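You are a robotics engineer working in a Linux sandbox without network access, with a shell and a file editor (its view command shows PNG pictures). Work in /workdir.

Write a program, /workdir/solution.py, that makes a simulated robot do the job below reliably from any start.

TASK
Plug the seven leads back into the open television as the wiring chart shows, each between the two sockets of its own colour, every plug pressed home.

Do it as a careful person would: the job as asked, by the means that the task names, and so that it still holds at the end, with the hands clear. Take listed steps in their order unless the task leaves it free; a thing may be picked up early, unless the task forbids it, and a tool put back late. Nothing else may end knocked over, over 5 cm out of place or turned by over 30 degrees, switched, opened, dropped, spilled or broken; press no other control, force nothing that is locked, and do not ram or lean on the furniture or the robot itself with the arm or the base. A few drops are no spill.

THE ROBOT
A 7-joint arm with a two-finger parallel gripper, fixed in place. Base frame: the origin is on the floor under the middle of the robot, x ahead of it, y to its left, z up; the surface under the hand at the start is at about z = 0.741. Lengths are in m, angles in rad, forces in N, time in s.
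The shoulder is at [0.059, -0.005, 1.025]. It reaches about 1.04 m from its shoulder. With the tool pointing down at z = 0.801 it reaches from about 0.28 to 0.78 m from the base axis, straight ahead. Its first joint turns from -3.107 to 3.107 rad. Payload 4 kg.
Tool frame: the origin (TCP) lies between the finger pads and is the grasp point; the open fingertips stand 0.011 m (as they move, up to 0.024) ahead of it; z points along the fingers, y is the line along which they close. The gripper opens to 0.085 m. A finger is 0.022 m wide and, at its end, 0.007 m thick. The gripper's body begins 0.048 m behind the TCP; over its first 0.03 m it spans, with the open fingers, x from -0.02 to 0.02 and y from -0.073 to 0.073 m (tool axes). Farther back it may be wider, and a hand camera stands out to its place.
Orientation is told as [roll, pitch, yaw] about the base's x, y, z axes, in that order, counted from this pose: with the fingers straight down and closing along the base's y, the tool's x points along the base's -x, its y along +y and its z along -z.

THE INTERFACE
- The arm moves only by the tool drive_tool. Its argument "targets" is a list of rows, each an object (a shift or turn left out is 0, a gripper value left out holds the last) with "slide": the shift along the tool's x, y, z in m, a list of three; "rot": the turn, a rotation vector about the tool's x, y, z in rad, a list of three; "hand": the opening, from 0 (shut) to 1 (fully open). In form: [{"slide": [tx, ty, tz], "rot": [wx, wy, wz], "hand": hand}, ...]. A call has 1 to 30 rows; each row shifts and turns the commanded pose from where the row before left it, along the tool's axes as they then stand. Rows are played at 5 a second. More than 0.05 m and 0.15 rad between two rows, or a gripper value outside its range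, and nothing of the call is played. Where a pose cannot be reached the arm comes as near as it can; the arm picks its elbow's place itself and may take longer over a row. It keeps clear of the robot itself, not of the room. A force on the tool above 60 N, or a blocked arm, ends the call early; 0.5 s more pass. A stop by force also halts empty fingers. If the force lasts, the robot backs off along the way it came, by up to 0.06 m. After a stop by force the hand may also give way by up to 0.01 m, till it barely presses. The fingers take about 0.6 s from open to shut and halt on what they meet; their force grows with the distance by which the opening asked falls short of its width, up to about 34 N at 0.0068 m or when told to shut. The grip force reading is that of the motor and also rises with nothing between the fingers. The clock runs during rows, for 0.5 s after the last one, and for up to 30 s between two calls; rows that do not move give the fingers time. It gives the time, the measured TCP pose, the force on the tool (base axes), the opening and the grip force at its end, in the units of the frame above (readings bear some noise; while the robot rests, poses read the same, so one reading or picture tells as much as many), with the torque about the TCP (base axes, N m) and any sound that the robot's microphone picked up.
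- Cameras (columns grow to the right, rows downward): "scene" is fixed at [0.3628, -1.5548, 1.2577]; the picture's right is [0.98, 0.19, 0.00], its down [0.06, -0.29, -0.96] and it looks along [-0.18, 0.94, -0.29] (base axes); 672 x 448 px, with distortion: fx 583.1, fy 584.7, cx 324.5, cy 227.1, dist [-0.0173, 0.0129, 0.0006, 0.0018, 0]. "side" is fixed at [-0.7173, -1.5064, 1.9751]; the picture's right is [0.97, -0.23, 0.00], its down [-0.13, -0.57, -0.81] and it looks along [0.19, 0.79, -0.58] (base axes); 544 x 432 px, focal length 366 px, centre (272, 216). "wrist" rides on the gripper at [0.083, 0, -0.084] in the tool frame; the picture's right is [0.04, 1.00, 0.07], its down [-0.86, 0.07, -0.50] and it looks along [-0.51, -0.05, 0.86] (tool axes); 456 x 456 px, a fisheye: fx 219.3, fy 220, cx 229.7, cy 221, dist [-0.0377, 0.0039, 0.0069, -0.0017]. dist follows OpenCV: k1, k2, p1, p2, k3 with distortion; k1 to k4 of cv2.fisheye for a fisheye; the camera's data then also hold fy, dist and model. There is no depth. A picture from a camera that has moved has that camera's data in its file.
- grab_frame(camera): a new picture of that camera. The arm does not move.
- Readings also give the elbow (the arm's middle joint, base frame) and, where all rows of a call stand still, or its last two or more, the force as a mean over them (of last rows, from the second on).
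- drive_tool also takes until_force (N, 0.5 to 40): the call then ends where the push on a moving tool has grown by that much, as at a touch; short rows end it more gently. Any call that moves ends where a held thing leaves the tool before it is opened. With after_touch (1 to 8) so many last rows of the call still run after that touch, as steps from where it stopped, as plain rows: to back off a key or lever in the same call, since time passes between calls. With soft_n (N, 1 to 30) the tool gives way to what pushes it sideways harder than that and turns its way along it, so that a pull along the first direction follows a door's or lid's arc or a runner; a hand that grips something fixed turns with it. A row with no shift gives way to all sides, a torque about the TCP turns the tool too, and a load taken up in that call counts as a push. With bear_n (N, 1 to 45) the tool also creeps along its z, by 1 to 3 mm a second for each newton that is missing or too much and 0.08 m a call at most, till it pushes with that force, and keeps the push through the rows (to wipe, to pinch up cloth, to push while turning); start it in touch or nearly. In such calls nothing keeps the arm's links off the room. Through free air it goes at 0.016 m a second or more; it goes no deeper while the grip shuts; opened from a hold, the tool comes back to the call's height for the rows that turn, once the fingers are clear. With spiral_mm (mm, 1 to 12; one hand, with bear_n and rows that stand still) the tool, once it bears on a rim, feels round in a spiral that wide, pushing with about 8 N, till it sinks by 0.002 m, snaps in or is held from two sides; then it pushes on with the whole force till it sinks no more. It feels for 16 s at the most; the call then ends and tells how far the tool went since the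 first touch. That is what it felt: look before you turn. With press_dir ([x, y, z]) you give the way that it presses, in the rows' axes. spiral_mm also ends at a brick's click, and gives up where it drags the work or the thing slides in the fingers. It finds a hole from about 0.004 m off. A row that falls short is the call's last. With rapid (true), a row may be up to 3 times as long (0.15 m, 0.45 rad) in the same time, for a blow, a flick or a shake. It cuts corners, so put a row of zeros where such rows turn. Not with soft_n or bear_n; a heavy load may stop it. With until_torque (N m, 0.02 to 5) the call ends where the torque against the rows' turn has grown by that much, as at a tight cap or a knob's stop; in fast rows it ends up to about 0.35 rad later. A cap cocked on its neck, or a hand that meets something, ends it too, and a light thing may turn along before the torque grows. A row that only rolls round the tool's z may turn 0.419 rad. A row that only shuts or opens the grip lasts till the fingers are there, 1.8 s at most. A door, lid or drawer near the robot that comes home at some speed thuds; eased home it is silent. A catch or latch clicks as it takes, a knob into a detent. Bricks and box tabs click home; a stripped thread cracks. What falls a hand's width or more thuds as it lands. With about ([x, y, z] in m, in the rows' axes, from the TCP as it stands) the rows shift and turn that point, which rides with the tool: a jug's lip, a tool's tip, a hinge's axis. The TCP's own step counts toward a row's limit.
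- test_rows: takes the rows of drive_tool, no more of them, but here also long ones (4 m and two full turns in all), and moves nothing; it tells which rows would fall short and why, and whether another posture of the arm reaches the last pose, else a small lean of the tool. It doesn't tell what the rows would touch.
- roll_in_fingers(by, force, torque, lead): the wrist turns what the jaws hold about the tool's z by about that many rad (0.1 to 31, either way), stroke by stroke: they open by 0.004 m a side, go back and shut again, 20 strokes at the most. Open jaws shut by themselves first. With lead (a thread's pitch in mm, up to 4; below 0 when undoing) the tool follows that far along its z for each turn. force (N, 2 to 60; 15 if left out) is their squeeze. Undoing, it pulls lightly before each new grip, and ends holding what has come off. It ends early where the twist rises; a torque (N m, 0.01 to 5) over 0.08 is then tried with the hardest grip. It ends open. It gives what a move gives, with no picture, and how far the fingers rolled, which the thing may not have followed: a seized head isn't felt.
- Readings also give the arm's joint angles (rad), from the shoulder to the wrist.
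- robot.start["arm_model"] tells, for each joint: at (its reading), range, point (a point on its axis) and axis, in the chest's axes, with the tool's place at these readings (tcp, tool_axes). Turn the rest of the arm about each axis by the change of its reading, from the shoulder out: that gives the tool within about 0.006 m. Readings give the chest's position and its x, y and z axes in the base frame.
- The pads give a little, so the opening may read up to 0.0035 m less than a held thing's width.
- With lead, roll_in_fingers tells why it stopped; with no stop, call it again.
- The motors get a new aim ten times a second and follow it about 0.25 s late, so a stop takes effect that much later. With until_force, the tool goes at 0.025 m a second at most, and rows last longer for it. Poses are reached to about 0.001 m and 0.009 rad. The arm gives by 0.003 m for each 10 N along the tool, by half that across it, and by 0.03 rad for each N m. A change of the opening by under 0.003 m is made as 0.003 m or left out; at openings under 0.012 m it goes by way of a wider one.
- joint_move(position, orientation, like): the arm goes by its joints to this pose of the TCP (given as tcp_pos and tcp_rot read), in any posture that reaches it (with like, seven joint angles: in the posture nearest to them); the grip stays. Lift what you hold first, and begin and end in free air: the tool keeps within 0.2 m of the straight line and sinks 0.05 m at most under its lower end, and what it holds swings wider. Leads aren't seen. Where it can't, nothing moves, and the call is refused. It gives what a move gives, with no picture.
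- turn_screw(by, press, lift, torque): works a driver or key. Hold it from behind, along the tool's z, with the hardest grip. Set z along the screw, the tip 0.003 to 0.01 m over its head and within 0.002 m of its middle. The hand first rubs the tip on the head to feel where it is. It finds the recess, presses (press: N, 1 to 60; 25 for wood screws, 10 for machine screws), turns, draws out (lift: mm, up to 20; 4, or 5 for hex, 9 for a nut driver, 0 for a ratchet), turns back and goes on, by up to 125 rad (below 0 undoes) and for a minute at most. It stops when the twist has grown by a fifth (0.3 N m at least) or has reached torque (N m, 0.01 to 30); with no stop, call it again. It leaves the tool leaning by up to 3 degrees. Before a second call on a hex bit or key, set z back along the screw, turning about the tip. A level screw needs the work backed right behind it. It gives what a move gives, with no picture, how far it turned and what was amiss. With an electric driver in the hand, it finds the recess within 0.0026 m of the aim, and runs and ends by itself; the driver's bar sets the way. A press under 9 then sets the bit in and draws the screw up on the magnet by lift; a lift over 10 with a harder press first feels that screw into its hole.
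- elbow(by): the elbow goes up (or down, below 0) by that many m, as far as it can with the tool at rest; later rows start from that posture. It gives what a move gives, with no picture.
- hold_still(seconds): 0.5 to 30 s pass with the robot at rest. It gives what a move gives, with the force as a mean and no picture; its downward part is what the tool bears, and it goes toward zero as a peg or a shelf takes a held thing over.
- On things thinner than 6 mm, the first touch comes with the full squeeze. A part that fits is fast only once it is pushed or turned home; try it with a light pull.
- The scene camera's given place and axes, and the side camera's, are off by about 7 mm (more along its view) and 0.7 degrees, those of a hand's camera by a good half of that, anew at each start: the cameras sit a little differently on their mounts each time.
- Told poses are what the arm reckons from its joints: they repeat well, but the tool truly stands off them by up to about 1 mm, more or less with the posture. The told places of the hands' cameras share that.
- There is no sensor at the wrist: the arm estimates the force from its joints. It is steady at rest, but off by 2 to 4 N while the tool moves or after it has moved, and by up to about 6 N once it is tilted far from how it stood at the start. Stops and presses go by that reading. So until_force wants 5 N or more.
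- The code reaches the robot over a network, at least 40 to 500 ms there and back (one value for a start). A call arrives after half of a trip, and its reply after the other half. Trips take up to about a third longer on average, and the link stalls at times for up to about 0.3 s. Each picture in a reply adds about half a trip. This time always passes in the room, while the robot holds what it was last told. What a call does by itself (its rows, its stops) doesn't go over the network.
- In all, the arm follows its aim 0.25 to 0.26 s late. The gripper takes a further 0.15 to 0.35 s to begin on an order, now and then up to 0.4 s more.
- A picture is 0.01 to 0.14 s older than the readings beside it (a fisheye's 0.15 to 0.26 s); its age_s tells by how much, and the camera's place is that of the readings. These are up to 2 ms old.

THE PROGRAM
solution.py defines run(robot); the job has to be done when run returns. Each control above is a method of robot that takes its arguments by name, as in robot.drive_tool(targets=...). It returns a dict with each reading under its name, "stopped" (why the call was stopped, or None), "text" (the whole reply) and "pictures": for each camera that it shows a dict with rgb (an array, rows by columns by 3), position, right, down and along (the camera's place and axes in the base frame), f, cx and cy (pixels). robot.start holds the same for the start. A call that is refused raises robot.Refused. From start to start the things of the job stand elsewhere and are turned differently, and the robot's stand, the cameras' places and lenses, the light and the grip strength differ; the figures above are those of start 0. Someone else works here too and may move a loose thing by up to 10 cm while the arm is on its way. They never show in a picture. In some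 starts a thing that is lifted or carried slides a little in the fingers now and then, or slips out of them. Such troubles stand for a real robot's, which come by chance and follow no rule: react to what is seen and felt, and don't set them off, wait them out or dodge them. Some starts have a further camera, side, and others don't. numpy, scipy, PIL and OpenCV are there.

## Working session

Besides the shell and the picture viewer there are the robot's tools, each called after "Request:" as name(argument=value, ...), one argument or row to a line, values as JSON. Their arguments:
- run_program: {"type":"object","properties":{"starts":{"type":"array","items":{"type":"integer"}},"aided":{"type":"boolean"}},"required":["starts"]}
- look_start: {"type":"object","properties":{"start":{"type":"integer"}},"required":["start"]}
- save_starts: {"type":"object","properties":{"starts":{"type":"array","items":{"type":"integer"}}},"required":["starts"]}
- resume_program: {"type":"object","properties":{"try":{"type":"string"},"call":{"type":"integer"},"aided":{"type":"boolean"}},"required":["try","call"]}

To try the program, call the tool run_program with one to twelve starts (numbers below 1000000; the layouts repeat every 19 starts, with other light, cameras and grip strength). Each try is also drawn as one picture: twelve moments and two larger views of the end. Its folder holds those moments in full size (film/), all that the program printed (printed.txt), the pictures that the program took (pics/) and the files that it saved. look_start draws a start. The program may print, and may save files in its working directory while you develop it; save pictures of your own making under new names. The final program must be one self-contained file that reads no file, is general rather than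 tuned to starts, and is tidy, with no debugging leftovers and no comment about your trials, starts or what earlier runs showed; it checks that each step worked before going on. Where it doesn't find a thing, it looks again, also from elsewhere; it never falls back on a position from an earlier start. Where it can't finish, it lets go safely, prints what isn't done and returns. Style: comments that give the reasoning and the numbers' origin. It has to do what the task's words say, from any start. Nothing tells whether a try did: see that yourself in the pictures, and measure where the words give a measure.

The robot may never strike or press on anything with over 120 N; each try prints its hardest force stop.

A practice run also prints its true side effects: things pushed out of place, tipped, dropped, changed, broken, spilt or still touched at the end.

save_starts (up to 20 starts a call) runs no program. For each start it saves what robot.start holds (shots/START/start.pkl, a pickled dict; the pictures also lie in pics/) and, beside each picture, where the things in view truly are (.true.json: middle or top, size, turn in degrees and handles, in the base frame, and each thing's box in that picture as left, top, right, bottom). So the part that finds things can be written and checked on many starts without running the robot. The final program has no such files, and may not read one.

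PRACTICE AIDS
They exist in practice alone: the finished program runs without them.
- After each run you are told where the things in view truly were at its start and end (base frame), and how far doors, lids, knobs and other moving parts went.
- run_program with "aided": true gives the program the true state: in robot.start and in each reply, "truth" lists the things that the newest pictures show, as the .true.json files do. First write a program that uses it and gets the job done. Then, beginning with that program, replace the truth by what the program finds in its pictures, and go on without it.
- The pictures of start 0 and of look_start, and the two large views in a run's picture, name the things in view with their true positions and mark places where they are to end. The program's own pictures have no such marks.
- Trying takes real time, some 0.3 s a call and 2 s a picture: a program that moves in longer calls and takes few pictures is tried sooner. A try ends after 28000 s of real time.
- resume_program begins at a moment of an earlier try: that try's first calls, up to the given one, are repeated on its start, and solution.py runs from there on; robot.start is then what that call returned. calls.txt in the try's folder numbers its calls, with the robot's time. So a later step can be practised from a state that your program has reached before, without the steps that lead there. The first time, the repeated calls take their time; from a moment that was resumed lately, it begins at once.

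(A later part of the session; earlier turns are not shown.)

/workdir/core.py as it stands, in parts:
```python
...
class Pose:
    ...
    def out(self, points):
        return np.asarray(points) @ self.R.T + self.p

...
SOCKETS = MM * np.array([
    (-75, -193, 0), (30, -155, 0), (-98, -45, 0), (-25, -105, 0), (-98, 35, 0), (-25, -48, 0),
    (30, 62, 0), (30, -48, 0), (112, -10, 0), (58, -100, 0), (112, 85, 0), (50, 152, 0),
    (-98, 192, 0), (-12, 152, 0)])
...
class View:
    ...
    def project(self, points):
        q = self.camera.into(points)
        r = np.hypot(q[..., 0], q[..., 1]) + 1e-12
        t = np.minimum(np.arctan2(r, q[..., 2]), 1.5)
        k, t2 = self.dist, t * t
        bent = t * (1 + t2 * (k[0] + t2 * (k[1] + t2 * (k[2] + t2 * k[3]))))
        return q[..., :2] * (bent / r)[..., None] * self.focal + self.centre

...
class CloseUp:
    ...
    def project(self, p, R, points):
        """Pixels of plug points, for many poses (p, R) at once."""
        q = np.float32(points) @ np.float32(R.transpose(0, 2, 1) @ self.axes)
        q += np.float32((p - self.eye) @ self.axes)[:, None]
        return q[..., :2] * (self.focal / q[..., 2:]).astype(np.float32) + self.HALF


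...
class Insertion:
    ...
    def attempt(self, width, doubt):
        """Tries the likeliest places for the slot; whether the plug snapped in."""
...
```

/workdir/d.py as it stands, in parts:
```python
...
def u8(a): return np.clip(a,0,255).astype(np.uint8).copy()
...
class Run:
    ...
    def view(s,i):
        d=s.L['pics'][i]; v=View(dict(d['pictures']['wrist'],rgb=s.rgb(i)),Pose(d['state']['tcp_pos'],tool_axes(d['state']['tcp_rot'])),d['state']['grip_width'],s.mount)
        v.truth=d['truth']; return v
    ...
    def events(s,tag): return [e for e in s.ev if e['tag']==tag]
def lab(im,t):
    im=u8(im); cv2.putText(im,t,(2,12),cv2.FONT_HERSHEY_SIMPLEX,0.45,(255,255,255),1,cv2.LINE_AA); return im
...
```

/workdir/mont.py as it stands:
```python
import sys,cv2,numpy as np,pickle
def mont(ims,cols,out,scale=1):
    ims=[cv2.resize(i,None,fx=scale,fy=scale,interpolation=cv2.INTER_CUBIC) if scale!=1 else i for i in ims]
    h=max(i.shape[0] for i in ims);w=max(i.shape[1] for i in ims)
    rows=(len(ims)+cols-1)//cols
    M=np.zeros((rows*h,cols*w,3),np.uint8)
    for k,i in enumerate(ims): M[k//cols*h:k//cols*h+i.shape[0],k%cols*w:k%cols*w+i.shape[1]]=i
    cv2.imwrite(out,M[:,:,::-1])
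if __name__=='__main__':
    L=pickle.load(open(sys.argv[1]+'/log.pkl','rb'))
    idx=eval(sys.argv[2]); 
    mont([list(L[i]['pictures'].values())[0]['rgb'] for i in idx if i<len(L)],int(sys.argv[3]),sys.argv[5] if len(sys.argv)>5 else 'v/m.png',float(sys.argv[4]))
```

```bash
cd /workdir; for s in 138 139 131 118 120; do echo "--- $s"; grep -E '^cal' runs/035_start$s/printed.txt | tail -1 | sed -E 's/ +/ /g'; done; cat > t70.py <<'E'
"""One line per insertion attempt."""
import re,sys
for f in sys.argv[1:]:
    print('---',f)
    for t in re.split(r'^== ',open(f'runs/{f}/printed.txt').read(),flags=re.M)[1:]:
        n=' '.join(t.split()[:2]); parts=t.split('slot off'); j=lambda x:','.join('%.1f'%float(v) for v in x.split())
        for before,a in zip(parts,parts[1:]):
            pl=re.findall(r'socket \[(.*?)\] w (\d+) slant (-?\d+).*?lean \[(.*?)\]',before)
            h=re.findall(r'held \[(.*?)\] \[(.*?)\]',before)[-1]
            off=re.match(r' \[(.*?)\]',a)[1]; lv=re.findall(r'level (\S+)',a); fe=re.findall(r'feel \[(.*?)\]',a); pu=re.findall(r'push \[(.*?)\] \[(.*?)\] (\w+)',a)
            print(n,pl and (','.join(pl[-1][0].split()),pl[-1][1],pl[-1][2],j(pl[-1][3])) or '  "','h',j(h[0]),'|',j(h[1]),'off',j(off)[:-4],'lv %.1f'%(sum(map(float,lv))-3),'n',len(fe),pu and pu[-1][2]=='True' and 'IN '+j(pu[-1][0])+' F'+pu[-1][1].split()[0][1:5] or 'fail')
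E
python3 t70.py 035_start138 | tr -d "'" | cut -c1-150
```

```text
--- 138
cal [13, 12, 9, 12, 13, 9, 12] 0.21 [ 5.58 2.26 3.48 -5.46 -6.32 -4.96 -0.13 1.19 -2.32 -0.34 7.89 -17.26]
--- 139
cal [13, 13, 12, 13, 13, 10, 12] 0.0667 [ 2.67 -1.61 5.67 -4.06 3.28 -6.18 1.25 1.37 -0.8 -0.29 1.92 9.87]
--- 131
cal [12, 11, 12, 13, 13, 11, 12] 0.0742 [ 2.67 4.24 -4.93 -6.48 -0.25 1.44 -2.32 0.35 4.68 -0.53 0.68 34.67]
--- 118
cal [12, 11, 9, 11, 12, 11, 12] 0.12 [-3.62 -0.87 -7.44 1.54 9.92 8.95 -0.36 -1.5 8.1 1.7 2.34 15.17]
--- 120
cal [12, 13, 11, 9, 11, 11, 11] 0.0811 [ 0.03 2.28 9.88 2.8 -4.1 7.98 0.66 1.63 4.86 0.53 0.94 9.97]
--- 035_start138
green 0 (-25,-48, 18, 30, 0.5,-0.0) h -0.6,-0.0,-0.2 | -0.0,0.5,0.0 off 0.0,0.0 lv 1.7 n 1 IN 7.8,0.3,-0.2 F22.3
green 1 (-98,35, 18, -29, 0.5,0.1) h 1.1,-0.4,-1.9 | 0.0,1.2,-3.6 off 0.0,0.0 lv 3.0 n 12 fail
green 1   " h 4.0,0.0,-0.0 | 0.0,6.1,0.0 off 0.0,0.0 lv 7.8 n 7 fail
green 1 (-98,35, 18, 42, 0.7,0.0) h 0.1,0.0,0.0 | -0.0,0.6,0.0 off 0.0,0.0 lv 1.4 n 3 fail
green 1   " h 0.4,0.0,-0.4 | 0.0,-1.1,-0.0 off 0.0,0.0 lv 7.2 n 5 fail
green 1 (-98,35, 18, -59, 0.9,0.0) h 0.5,-0.0,0.1 | -0.0,4.0,-0.0 off 0.0,0.0 lv 12.3 n 0 fail
yellow 0 (-25,-105, 18, 33, 0.5,0.0) h 0.5,0.0,-0.1 | 0.0,-1.5,0.0 off 4.4,-2.0, lv 0.8 n 1 IN 8.3,0.9,1.0 F17.4
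yellow 1 (-98,-45, 18, 32, 0.5,0.0) h 1.3,-0.5,0.3 | -0.0,-0.6,-4.3 off 6.3,1.3 lv 4.0 n 2 IN 7.9,0.5,-1.6 F17.2
red 0 (30,62, 18, 33, 0.5,0.0) h -0.3,-0.0,-0.1 | 0.0,1.1,0.0 off 0.0,0.0 lv 0.5 n 1 IN 8.0,0.0,-0.3 F15.9
red 1 (30,-48, 18, 39, 0.6,0.0) h -0.2,0.0,-0.1 | 0.0,1.8,-0.0 off 0.0,0.0 lv -0.2 n 8 fail
red 1   " h -4.1,0.0,1.9 | -0.0,-7.1,-0.0 off 0.0,0.0 lv 3.5 n 12 fail
red 1   " h 0.2,0.0,-0.5 | 0.0,-0.1,0.0 off 0.0,0.0 lv 4.3 n 10 fail
red 1 (30,-48, 18, 1, -0.0,0.0) h 0.5,-0.0,-0.0 | 0.0,0.9,-0.0 off 0.0,0.0 lv -2.5 n 2 fail
red 1 (30,-48, 12, -48, -0.0,0.7) h -0.1,-0.1,0.0 | 0.0,-0.0,0.1 off 0.0,0.0 lv -2.3 n 1 fail
red 1 (30,-48, 12, 42, -0.0,0.7) h -0.5,-0.1,0.0 | -0.0,0.0,-1.1 off 0.0,0.0 lv -2.7 n 1 fail
blue 0 (112,-10, 18, 27, -0.5,-0.0) h -0.6,0.0,-0.1 | 0.0,2.6,-0.0 off 0.0,0.0 lv -2.2 n 1 IN 8.3,0.2,0.1 F18.2
blue 1 (58,-100, 18, 33, 0.5,0.0) h -0.1,0.0,-0.0 | -0.2,-2.1,0.1 off 0.0,0.0 lv 0.2 n 4 IN 8.2,2.5,-0.4 F26.1
pink 0 (112,85, 18, 27, -0.5,0.0) h -0.2,-0.0,-0.1 | 0.0,0.4,0.0 off 0.3,0.5, lv 0.9 n 1 IN 8.1,0.3,-0.1 F15.1
pink 1 (50,152, 12, -57, 0.0,0.8) h 0.3,0.1,0.0 | 0.0,-0.0,1.6 off 0.0,0.0 lv 0.5 n 12 fail
pink 1   " h 2.5,0.7,0.0 | 0.0,-0.0,1.5 off 0.0,0.0 lv 12.5 n 8 fail
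pink 1 (50,152, 12, 18, -0.0,0.3) h -1.4,-0.0,0.0 | -0.0,0.0,0.7 off 0.3,0.5, lv -2.5 n 1 IN 7.8,0.7,0.1 F20.5
brown 0 (-12,152, 18, 27, 0.5,0.0) h 0.3,0.0,-0.1 | -0.0,0.3,0.0 off 0.0,0.0 lv 1.5 n 1 IN 8.1,0.9,-0.6 F21.1
brown 1 (-98,192, 12, -45, -0.0,0.7) h -0.2,-0.0,-0.0 | 0.0,-0.0,0.6 off 0.0,0.0 lv 1.5 n 12 fail
brown 1   " h -1.6,0.5,-0.0 | 0.0,-0.0,2.6 off 0.0,0.0 lv -0.0 n 12 fail
brown 1   " h -2.1,1.2,-0.0 | -0.0,-0.0,2.7 off 0.0,0.0 lv -1.9 n 10 fail
brown 1 (-98,192, 12, 36, 0.0,0.6) h 0.3,-0.1,-0.0 | 0.0,-0.0,0.8 off 1.0,1.9 lv 0.5 n 1 fail
brown 1   " h 2.6,-0.1,-0.0 | 0.0,0.0,-5.6 off 0.6,1.9 lv 11.7 n 1 fail
brown 1   " h 8.9,0.2,0.0 | -0.0,0.0,1.3 off 0.5,0.9 lv 13.1 n 0 fail
brown 1 (-98,192, 18, 36, 0.6,0.1) h -1.3,-0.0,0.1 | 0.7,-4.6,2.2 off 0.0,0.0 lv -0.6 n 3 IN 7.2,-2.1,-2.3 F23.2
white 0 (-75,-193, 18, 27, -0.5,-0.0) h -0.1,-0.0,-0.1 | -0.0,1.1,-0.0 off 0.0,0.0 lv 0.9 n 12 fail
white 0   " h -0.2,-0.0,-0.8 | -0.0,0.4,0.0 off 0.0,0.0 lv 1.2 n 12 fail
white 0   " h 0.2,0.0,-1.3 | -0.0,-0.7,0.0 off 0.0,0.0 lv 9.6 n 2 fail
white 0 (-75,-193, 18, 18, -0.3,0.0) h -0.1,0.0,-0.1 | 0.0,0.2,0.0 off -0.1,-0.4, lv 1.2 n 1 IN 8.2,1.0,-0.4 F19.
white 1 (30,-155, 12, 27, -0.0,-0.5) h 0.1,-0.1,-0.0 | 0.0,-0.0,2.8 off 0.0,0.0 lv 0.2 n 1 IN 7.8,-0.9,-0.3 F20.9
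red 1 (30,-48, 12, 33, 0.0,0.5) h -1.0,-0.2,0.0 | 0.0,0.0,-0.2 off 0.8,0.2 lv 1.1 n 1 IN 8.2,0.0,0.4 F25.8
green 0 (-25,-48, 12, 36, -0.0,0.6) h 2.1,0.2,0.0 | 0.0,-0.0,1.1 off 3.4,-1.1, lv 1.9 n 1 fail
green 0   " h 1.1,0.3,0.0 | -0.0,0.0,1.4 off 3.4,-1.5 lv 3.1 n 3 IN 8.3,0.7,-0.7 F32.1
```

```bash
cd /workdir; sleep 1; python3 t70.py 035_start139 | tr -d "'" | cut -c1-150
```

```text
--- 035_start139
green 0 (-25,-48, 18, 30, 0.5,0.0) h -0.5,-0.0,-0.1 | -0.0,1.2,-0.0 off 0.0,0.0 lv 0.4 n 1 IN 8.5,-0.2,-0.3 F23.8
green 1 (-98,35, 18, 39, 0.6,0.0) h -0.9,-0.0,0.1 | 0.0,-1.4,-0.0 off 0.0,0.0 lv 0.6 n 1 IN 11.3,-0.1,0.0 F23.2
yellow 0 (-25,-105, 18, 45, 0.7,0.0) h -0.2,0.0,-0.0 | -0.0,2.3,0.0 off 0.0,0.0 lv 0.4 n 1 IN 8.1,-0.3,0.5 F20.5
yellow 1 (-98,-45, 18, -45, 0.7,0.0) h -0.3,-0.0,-0.6 | -0.0,2.9,-0.0 off 0.0,0.0 lv 1.4 n 1 IN 7.9,-0.1,0.8 F16.9
red 0 (30,62, 18, -45, 0.7,0.0) h 0.1,-0.0,0.1 | 0.0,1.4,-0.0 off 0.0,0.0 lv 0.6 n 1 IN 7.9,0.0,0.6 F18.7
red 1 (30,-48, 18, 44, 0.7,-0.0) h -0.5,0.3,-0.0 | -0.1,2.3,3.4 off 0.0,0.0 lv -0.4 n 1 IN 3.8,0.2,-1.6 F18.7
blue 0 (112,-10, 18, 27, -0.5,0.0) h -1.2,-0.0,-0.1 | 0.0,2.7,-0.0 off 0.0,0.0 lv 0.2 n 1 IN 7.9,-0.0,0.2 F15.8
blue 1 (58,-100, 18, 33, 0.5,0.0) h 0.1,-0.0,0.0 | 0.0,-1.9,0.0 off 0.0,0.0 lv 0.2 n 1 IN 8.2,-0.3,-0.1 F23.7
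pink 0 (50,152, 18, 33, 0.5,-0.0) h -0.1,-0.0,-0.0 | 0.0,-2.9,0.0 off 0.0,0.0 lv 0.5 n 2 IN 7.5,0.2,-1.1 F24.6
pink 1 (112,85, 18, 24, 0.4,0.0) h 0.3,-0.0,0.0 | -0.0,-1.1,-0.0 off 0.0,0.0 lv -0.2 n 1 IN 8.0,-0.3,-0.2 F21.4
brown 0 (-12,152, 18, 21, 0.4,0.0) h -0.1,-0.0,-0.0 | 0.0,0.9,0.0 off 0.0,0.0 lv 0.0 n 1 IN 8.2,-0.1,0.2 F20.9
brown 1 (-98,192, 12, 39, -0.0,0.6) h -1.0,0.1,-0.0 | -0.0,0.0,5.5 off 0.0,0.0 lv 0.5 n 1 IN 8.2,0.1,0.4 F25.7
white 0 (30,-155, 18, 30, 0.5,0.0) h -0.2,0.0,-0.0 | -0.0,-1.4,-0.0 off 0.0,0.0 lv 0.7 n 1 IN 7.9,0.1,0.1 F17.
white 1 (-75,-193, 18, 38, 0.6,-0.0) h 0.6,0.0,0.0 | 0.0,0.3,-0.0 off 0.0,0.0 lv 6.9 n 12 fail
white 1   " h -0.4,-0.0,-0.2 | 0.0,2.4,0.0 off 0.0,0.0 lv 7.1 n 12 fail
white 1   " h -0.6,-0.0,-0.3 | 0.0,-0.3,0.0 off 0.0,0.0 lv 6.7 n 12 fail
white 1 (-75,-193, 12, 30, -0.0,-0.5) h -0.9,-0.1,0.0 | -0.0,0.0,0.1 off 0.0,0.0 lv 7.0 n 12 fail
white 1   " h -0.7,-0.1,0.0 | 0.0,0.0,2.7 off 0.0,0.0 lv 6.9 n 12 fail
white 1   " h -0.2,-0.1,-0.0 | -0.0,-0.0,2.8 off 0.0,0.0 lv 7.1 n 12 fail
white 1 (-75,-193, 12, 18, 0.0,-0.3) h 1.1,0.2,-0.0 | 0.0,0.0,0.3 off 0.0,0.0 lv 9.6 n 12 fail
white 1   " h 1.0,0.1,-0.0 | 0.0,0.0,1.6 off 0.0,0.0 lv 10.3 n 12 fail
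white 1   " h 0.3,0.1,0.0 | -0.0,0.0,3.1 off 0.0,0.0 lv 10.9 n 12 fail
white 1 (-75,-193, 12, 36, -0.0,-0.6) h -1.4,-0.1,-0.0 | 0.0,-0.0,-0.5 off 0.0,0.0 lv 7.6 n 12 fail
white 1   " h -1.1,-0.3,-0.0 | -0.0,0.0,3.4 off 0.0,0.0 lv 7.2 n 12 fail
white 1   " h 0.0,-0.2,-0.0 | 0.0,-0.0,-3.9 off 0.0,0.0 lv 7.4 n 12 fail
white 1 (-75,-193, 12, 60, 0.0,-0.9) h -1.5,0.1,-0.0 | 0.0,-0.0,4.0 off -0.1,-0.4, lv 9.6 n 12 fail
white 1   " h -0.5,-0.1,-0.0 | 0.0,-0.0,-7.5 off -0.1,-0.4, lv 9.6 n 12 fail
white 1   " h -0.7,-0.1,0.0 | -0.0,-0.0,-4.4 off -0.3,1.3, lv 9.4 n 12 fail
white 1 (-75,-193, 12, 18, 0.0,-0.3) h -0.4,-0.1,0.0 | -0.0,0.0,1.8 off 0.0,0.0 lv 8.6 n 12 fail
white 1   " h 0.0,-0.0,-0.0 | -0.0,0.0,9.0 off 0.0,0.0 lv 8.5 n 12 fail
white 1   " h 0.1,-0.1,-0.0 | 0.0,0.0,10.2 off 0.0,0.0 lv 8.8 n 12 fail
white 0 (30,-155, 18, 25, -0.4,0.0) h 0.0,-0.0,-0.0 | 0.0,0.9,-0.0 off 0.0,0.0 lv -2.3 n 1 IN 5.0,0.5,2.1 F15.5
```

```bash
cd /workdir; export OMP_NUM_THREADS=1 OPENBLAS_NUM_THREADS=1; grep -n -A22 '== white 1' runs/035_start139/printed.txt | sed -E 's/ +/ /g; s/ real.*//' | cut -c1-170 | head -40; cat t54.py
```

```text
454:== white 1 t 1740.3 pic 167 call 957
455- tv shift [-0.07 -0.02 0. ] -0.0004 [-1.85 0.57 -2.13 2.21 0.72 1.09 -0.83]
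456- fit 2 0.58 0.15 [ 348.71 -415.26 749.83]
457- fit 2 0.41 0.8 [ 296.13 -275.38 777.13]
458- fit 2 0.42 0.34 [ 272.36 -260.97 792.76]
459- fit 3 0.36 0.62 [ 328.41 -299.99 776.72]
460- fit 2 0.48 0.33 [ 262.66 -266.9 775.47]
461- found white 0.31 [-120. -196. -6.] [-128. -187. -19.]
462- seen white 3 [array([ -47.2, -302.1, -32.8]), array([-119.8, -195.6, -5.5])] [-105 43 62] 
463- posture 0.0818 0
464- fit 2 0.5 0.3 [ 349.28 -414.63 749.87]
465- fit 2 0.31 0.43 [ 302.66 -262.22 794.91]
466- fit 2 0.59 0.3 [ 349.28 -414.63 749.74]
467- found white 0.43 [ -6. -323. -31.] [ -3. -329. -31.]
468- seen white 3 [array([-119.8, -195.6, -5.5]), array([ -5.6, -323.2, -31.1])] [117 -3 101] 
469- plan 11.25 plug [ -6 -323] GROUND [ 139 -347] w 12 slant -93 g 0.0 tail 0 lean [ 0. -0.] lying None yaw 3.18 orbit 0.72
470- posture 0.13 21
471- near 0.02 0.32 [-0.61 0.72 0.02] [118 -6 99] False [-0.38 -0.17 20.47] 
472- near 0 0.3 [-0.36 0.7 0.03] [118 -9 101] False [0.04 0.01 0.27] 
473- width 0.012 wanted 0.012 [ 0.5 0.3 -0.2]
474:== white 1 t 1840.2 pic 176 call 999
475- posture 0.0 32
476- tv shift [-0.26 -0.02 0. ] -0.0006 [-0.56 -0.22 -0.19 2.23 -0.11 0.83 0.2 ]
477- fit 3 0.41 0.51 [ 487.49 -439.15 752.95]
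478- fit 3 0.43 0.5 [ 489.31 -438.63 747.8 ]
479- found white 0.078 [ 136. -319. -33.] [ 161. -338. -45.]
480- seen white 3 [array([ 138.7, -347.5, -28.5]), array([ 136.4, -319. , -32.7])] [-53 17 2] 
481- plan 3.57 plug [ 136 -319] socket [ -75 -193] w 18 slant 27 g 1.14 tail 0 lean [-0.5 0. ] lying None yaw -2.19 orbit -1.79
482- posture 0.0221 12
483- near 0.02 0.38 [-0.2 0.02 0. ] [-54 20 -5] False [ 0.3 0.3 19.52] 
484- near 0 0.35 [-0.91 -2.05 0. ] [-59 6 -12] False [ 0.82 0.7 -0.18] 
485- near 0 0.38 [-0.08 -0.1 0. ] [-59 5 -13] False [-0.61 -0.34 -0.08] 
486- width 0.0184 wanted 0.018 [ 1.1 0.6 -3. ]
487- held [-0.81 0. -0.03] [-0. 0.24 -0. ] 0.0184 
488- plan 3.7 plug [ 136 -321] socket [ -75 -193] w 18 slant 38 g 1.14 tail 0 lean [ 0.6 -0. ] lying None yaw 1.05 orbit -1.79
489- held [0.61 0. 0.02] [ 0. 0.33 -0. ] 0.018 
490- slot off [0. 0. 0.]
491- level 2.49 [-0.7 -0.4 0.8]
492- level 2.7 [-0.1 -2.2 -0.9]
493- level 2.7 [-0.4 0.7 1. ]
from t52 import *
run=sys.argv[1]; idx=eval(sys.argv[2])
F=sorted(glob.glob(f'runs/{run}/pics/*_wrist.png'),key=lambda f:int(os.path.basename(f).split('_')[0]))
V=jv(run,idx); calls=[l.split() for l in open(f'runs/{run}/calls.txt')]; G=[None]+[c for c in calls if c[-1]=='grab_frame']
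for i,v in zip(idx,V): print(i,os.path.basename(F[i]),G[i][:2],v.tool.p.round(3),v.tool.R[:,2].round(2))
mont([lab(v.rgb,str(i)) for i,v in zip(idx,V)],int(sys.argv[3]),'v/m.png',float(sys.argv[4]))
```

```bash
cd /workdir; export OMP_NUM_THREADS=1 OPENBLAS_NUM_THREADS=1; sed -n 493,525p runs/035_start139/printed.txt | sed -E 's/ +/ /g; s/ real.*//' | cut -c1-170 | grep -v push; python3 - <<'E'
from d import *
r=Run('035_start139'); P=r.events('press'); ims=[]
for i in [167,176]+[P[k]['pic'] for k in (13,16,22,25)]:
    v=r.view(i); im=u8(v.rgb)
    for q in v.project(r.tv.out(SOCKETS)): cv2.circle(im,q.astype(int),2,(255,0,255),-1)
    ims.append(lab(im,str(i)))
mont(ims,3,'v/m.png',1)
E
```

```text
 level 2.7 [-0.4 0.7 1. ]
 level 1.9 [ 0.1 -0.7 3.4]
 level 0.0991 [1.4 0.9 4.7]
 feel [-0. -0.56 0.33] -0.69
 feel [-0. 0.09 -1.02] -0.68
 feel [0. 0.15 2.84] 0.52
 feel [0. 1.15 1.72] 0.43
 feel [-0. -0.41 -1.94] -0.69
 feel [ 0. 1.78 -0.24] 0.41
 feel [ 0. -2.3 2.32] 0.2
 feel [ 0. 1.34 -2.39] 0.25
 feel [-0. -2.56 -0.49] -0.66
 feel [ 0. -0.75 1.9 ] 0.13
 feel [ 0. -0.04 -3.65] 0.3
 feel [-0. -1.93 -1.94] -0.72
```

View /workdir/v/m.png

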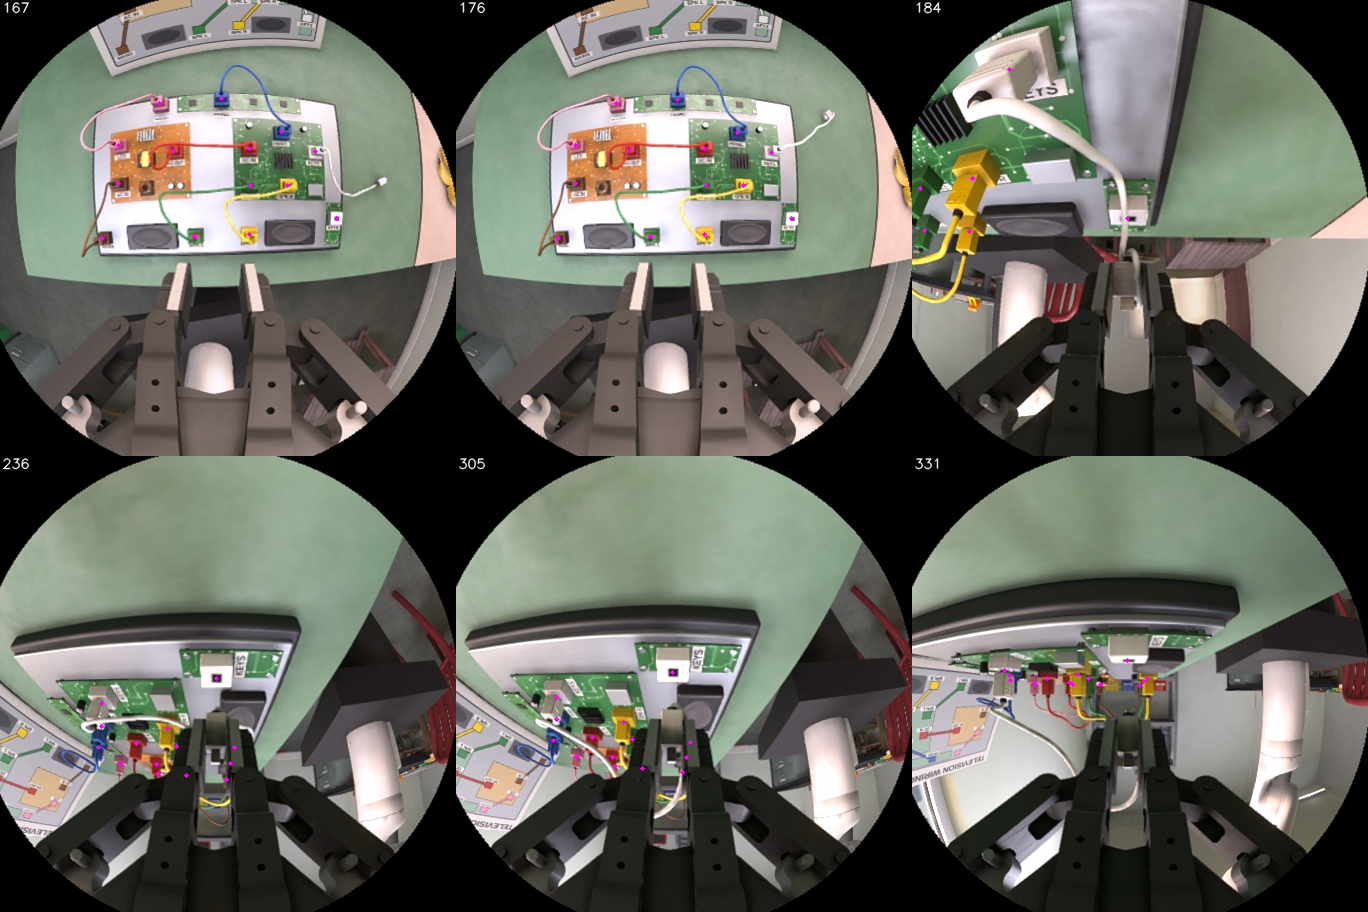

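```bash
cd /workdir; export OMP_NUM_THREADS=1 OPENBLAS_NUM_THREADS=1; python3 - <<'E'
from d import *
r=Run('035_start139'); P=r.events('press'); ims=[]
def crop(v,p,h,t):
    c=v.project(p).astype(int); im=cv2.getRectSubPix(u8(v.rgb),(2*h,2*h),(float(c[0]),float(c[1]))); return lab(cv2.resize(im,(230,230),interpolation=cv2.INTER_CUBIC),t)
for k in (12,13,16,19,22,25):
    pic=P[k]['pic']; ins=[e for e in r.events('inspect') if e['pic']<pic][-1]; near=[e for e in r.events('near') if ins['pic']<e['pic']<pic]
    ims.append(crop(r.view(ins['pic']-1),ins['found'][0].p,45,'i%d'%(ins['pic']-1)))
    ims.append(crop(r.view(ins['pic']),ins['found'][0].p,45,'i%d'%ins['pic']))
    ims.append(crop(r.view(near[0]['pic']),near[0]['plug'].p,50,'n%d'%near[0]['pic']))
    for i in (pic-1,pic): v=r.view(i); ims.append(crop(v,v.tool.out((0,0,0.012)),55,str(i)))
mont(ims,5,'v/m.png',1)
E
```

```text
(no output)
```

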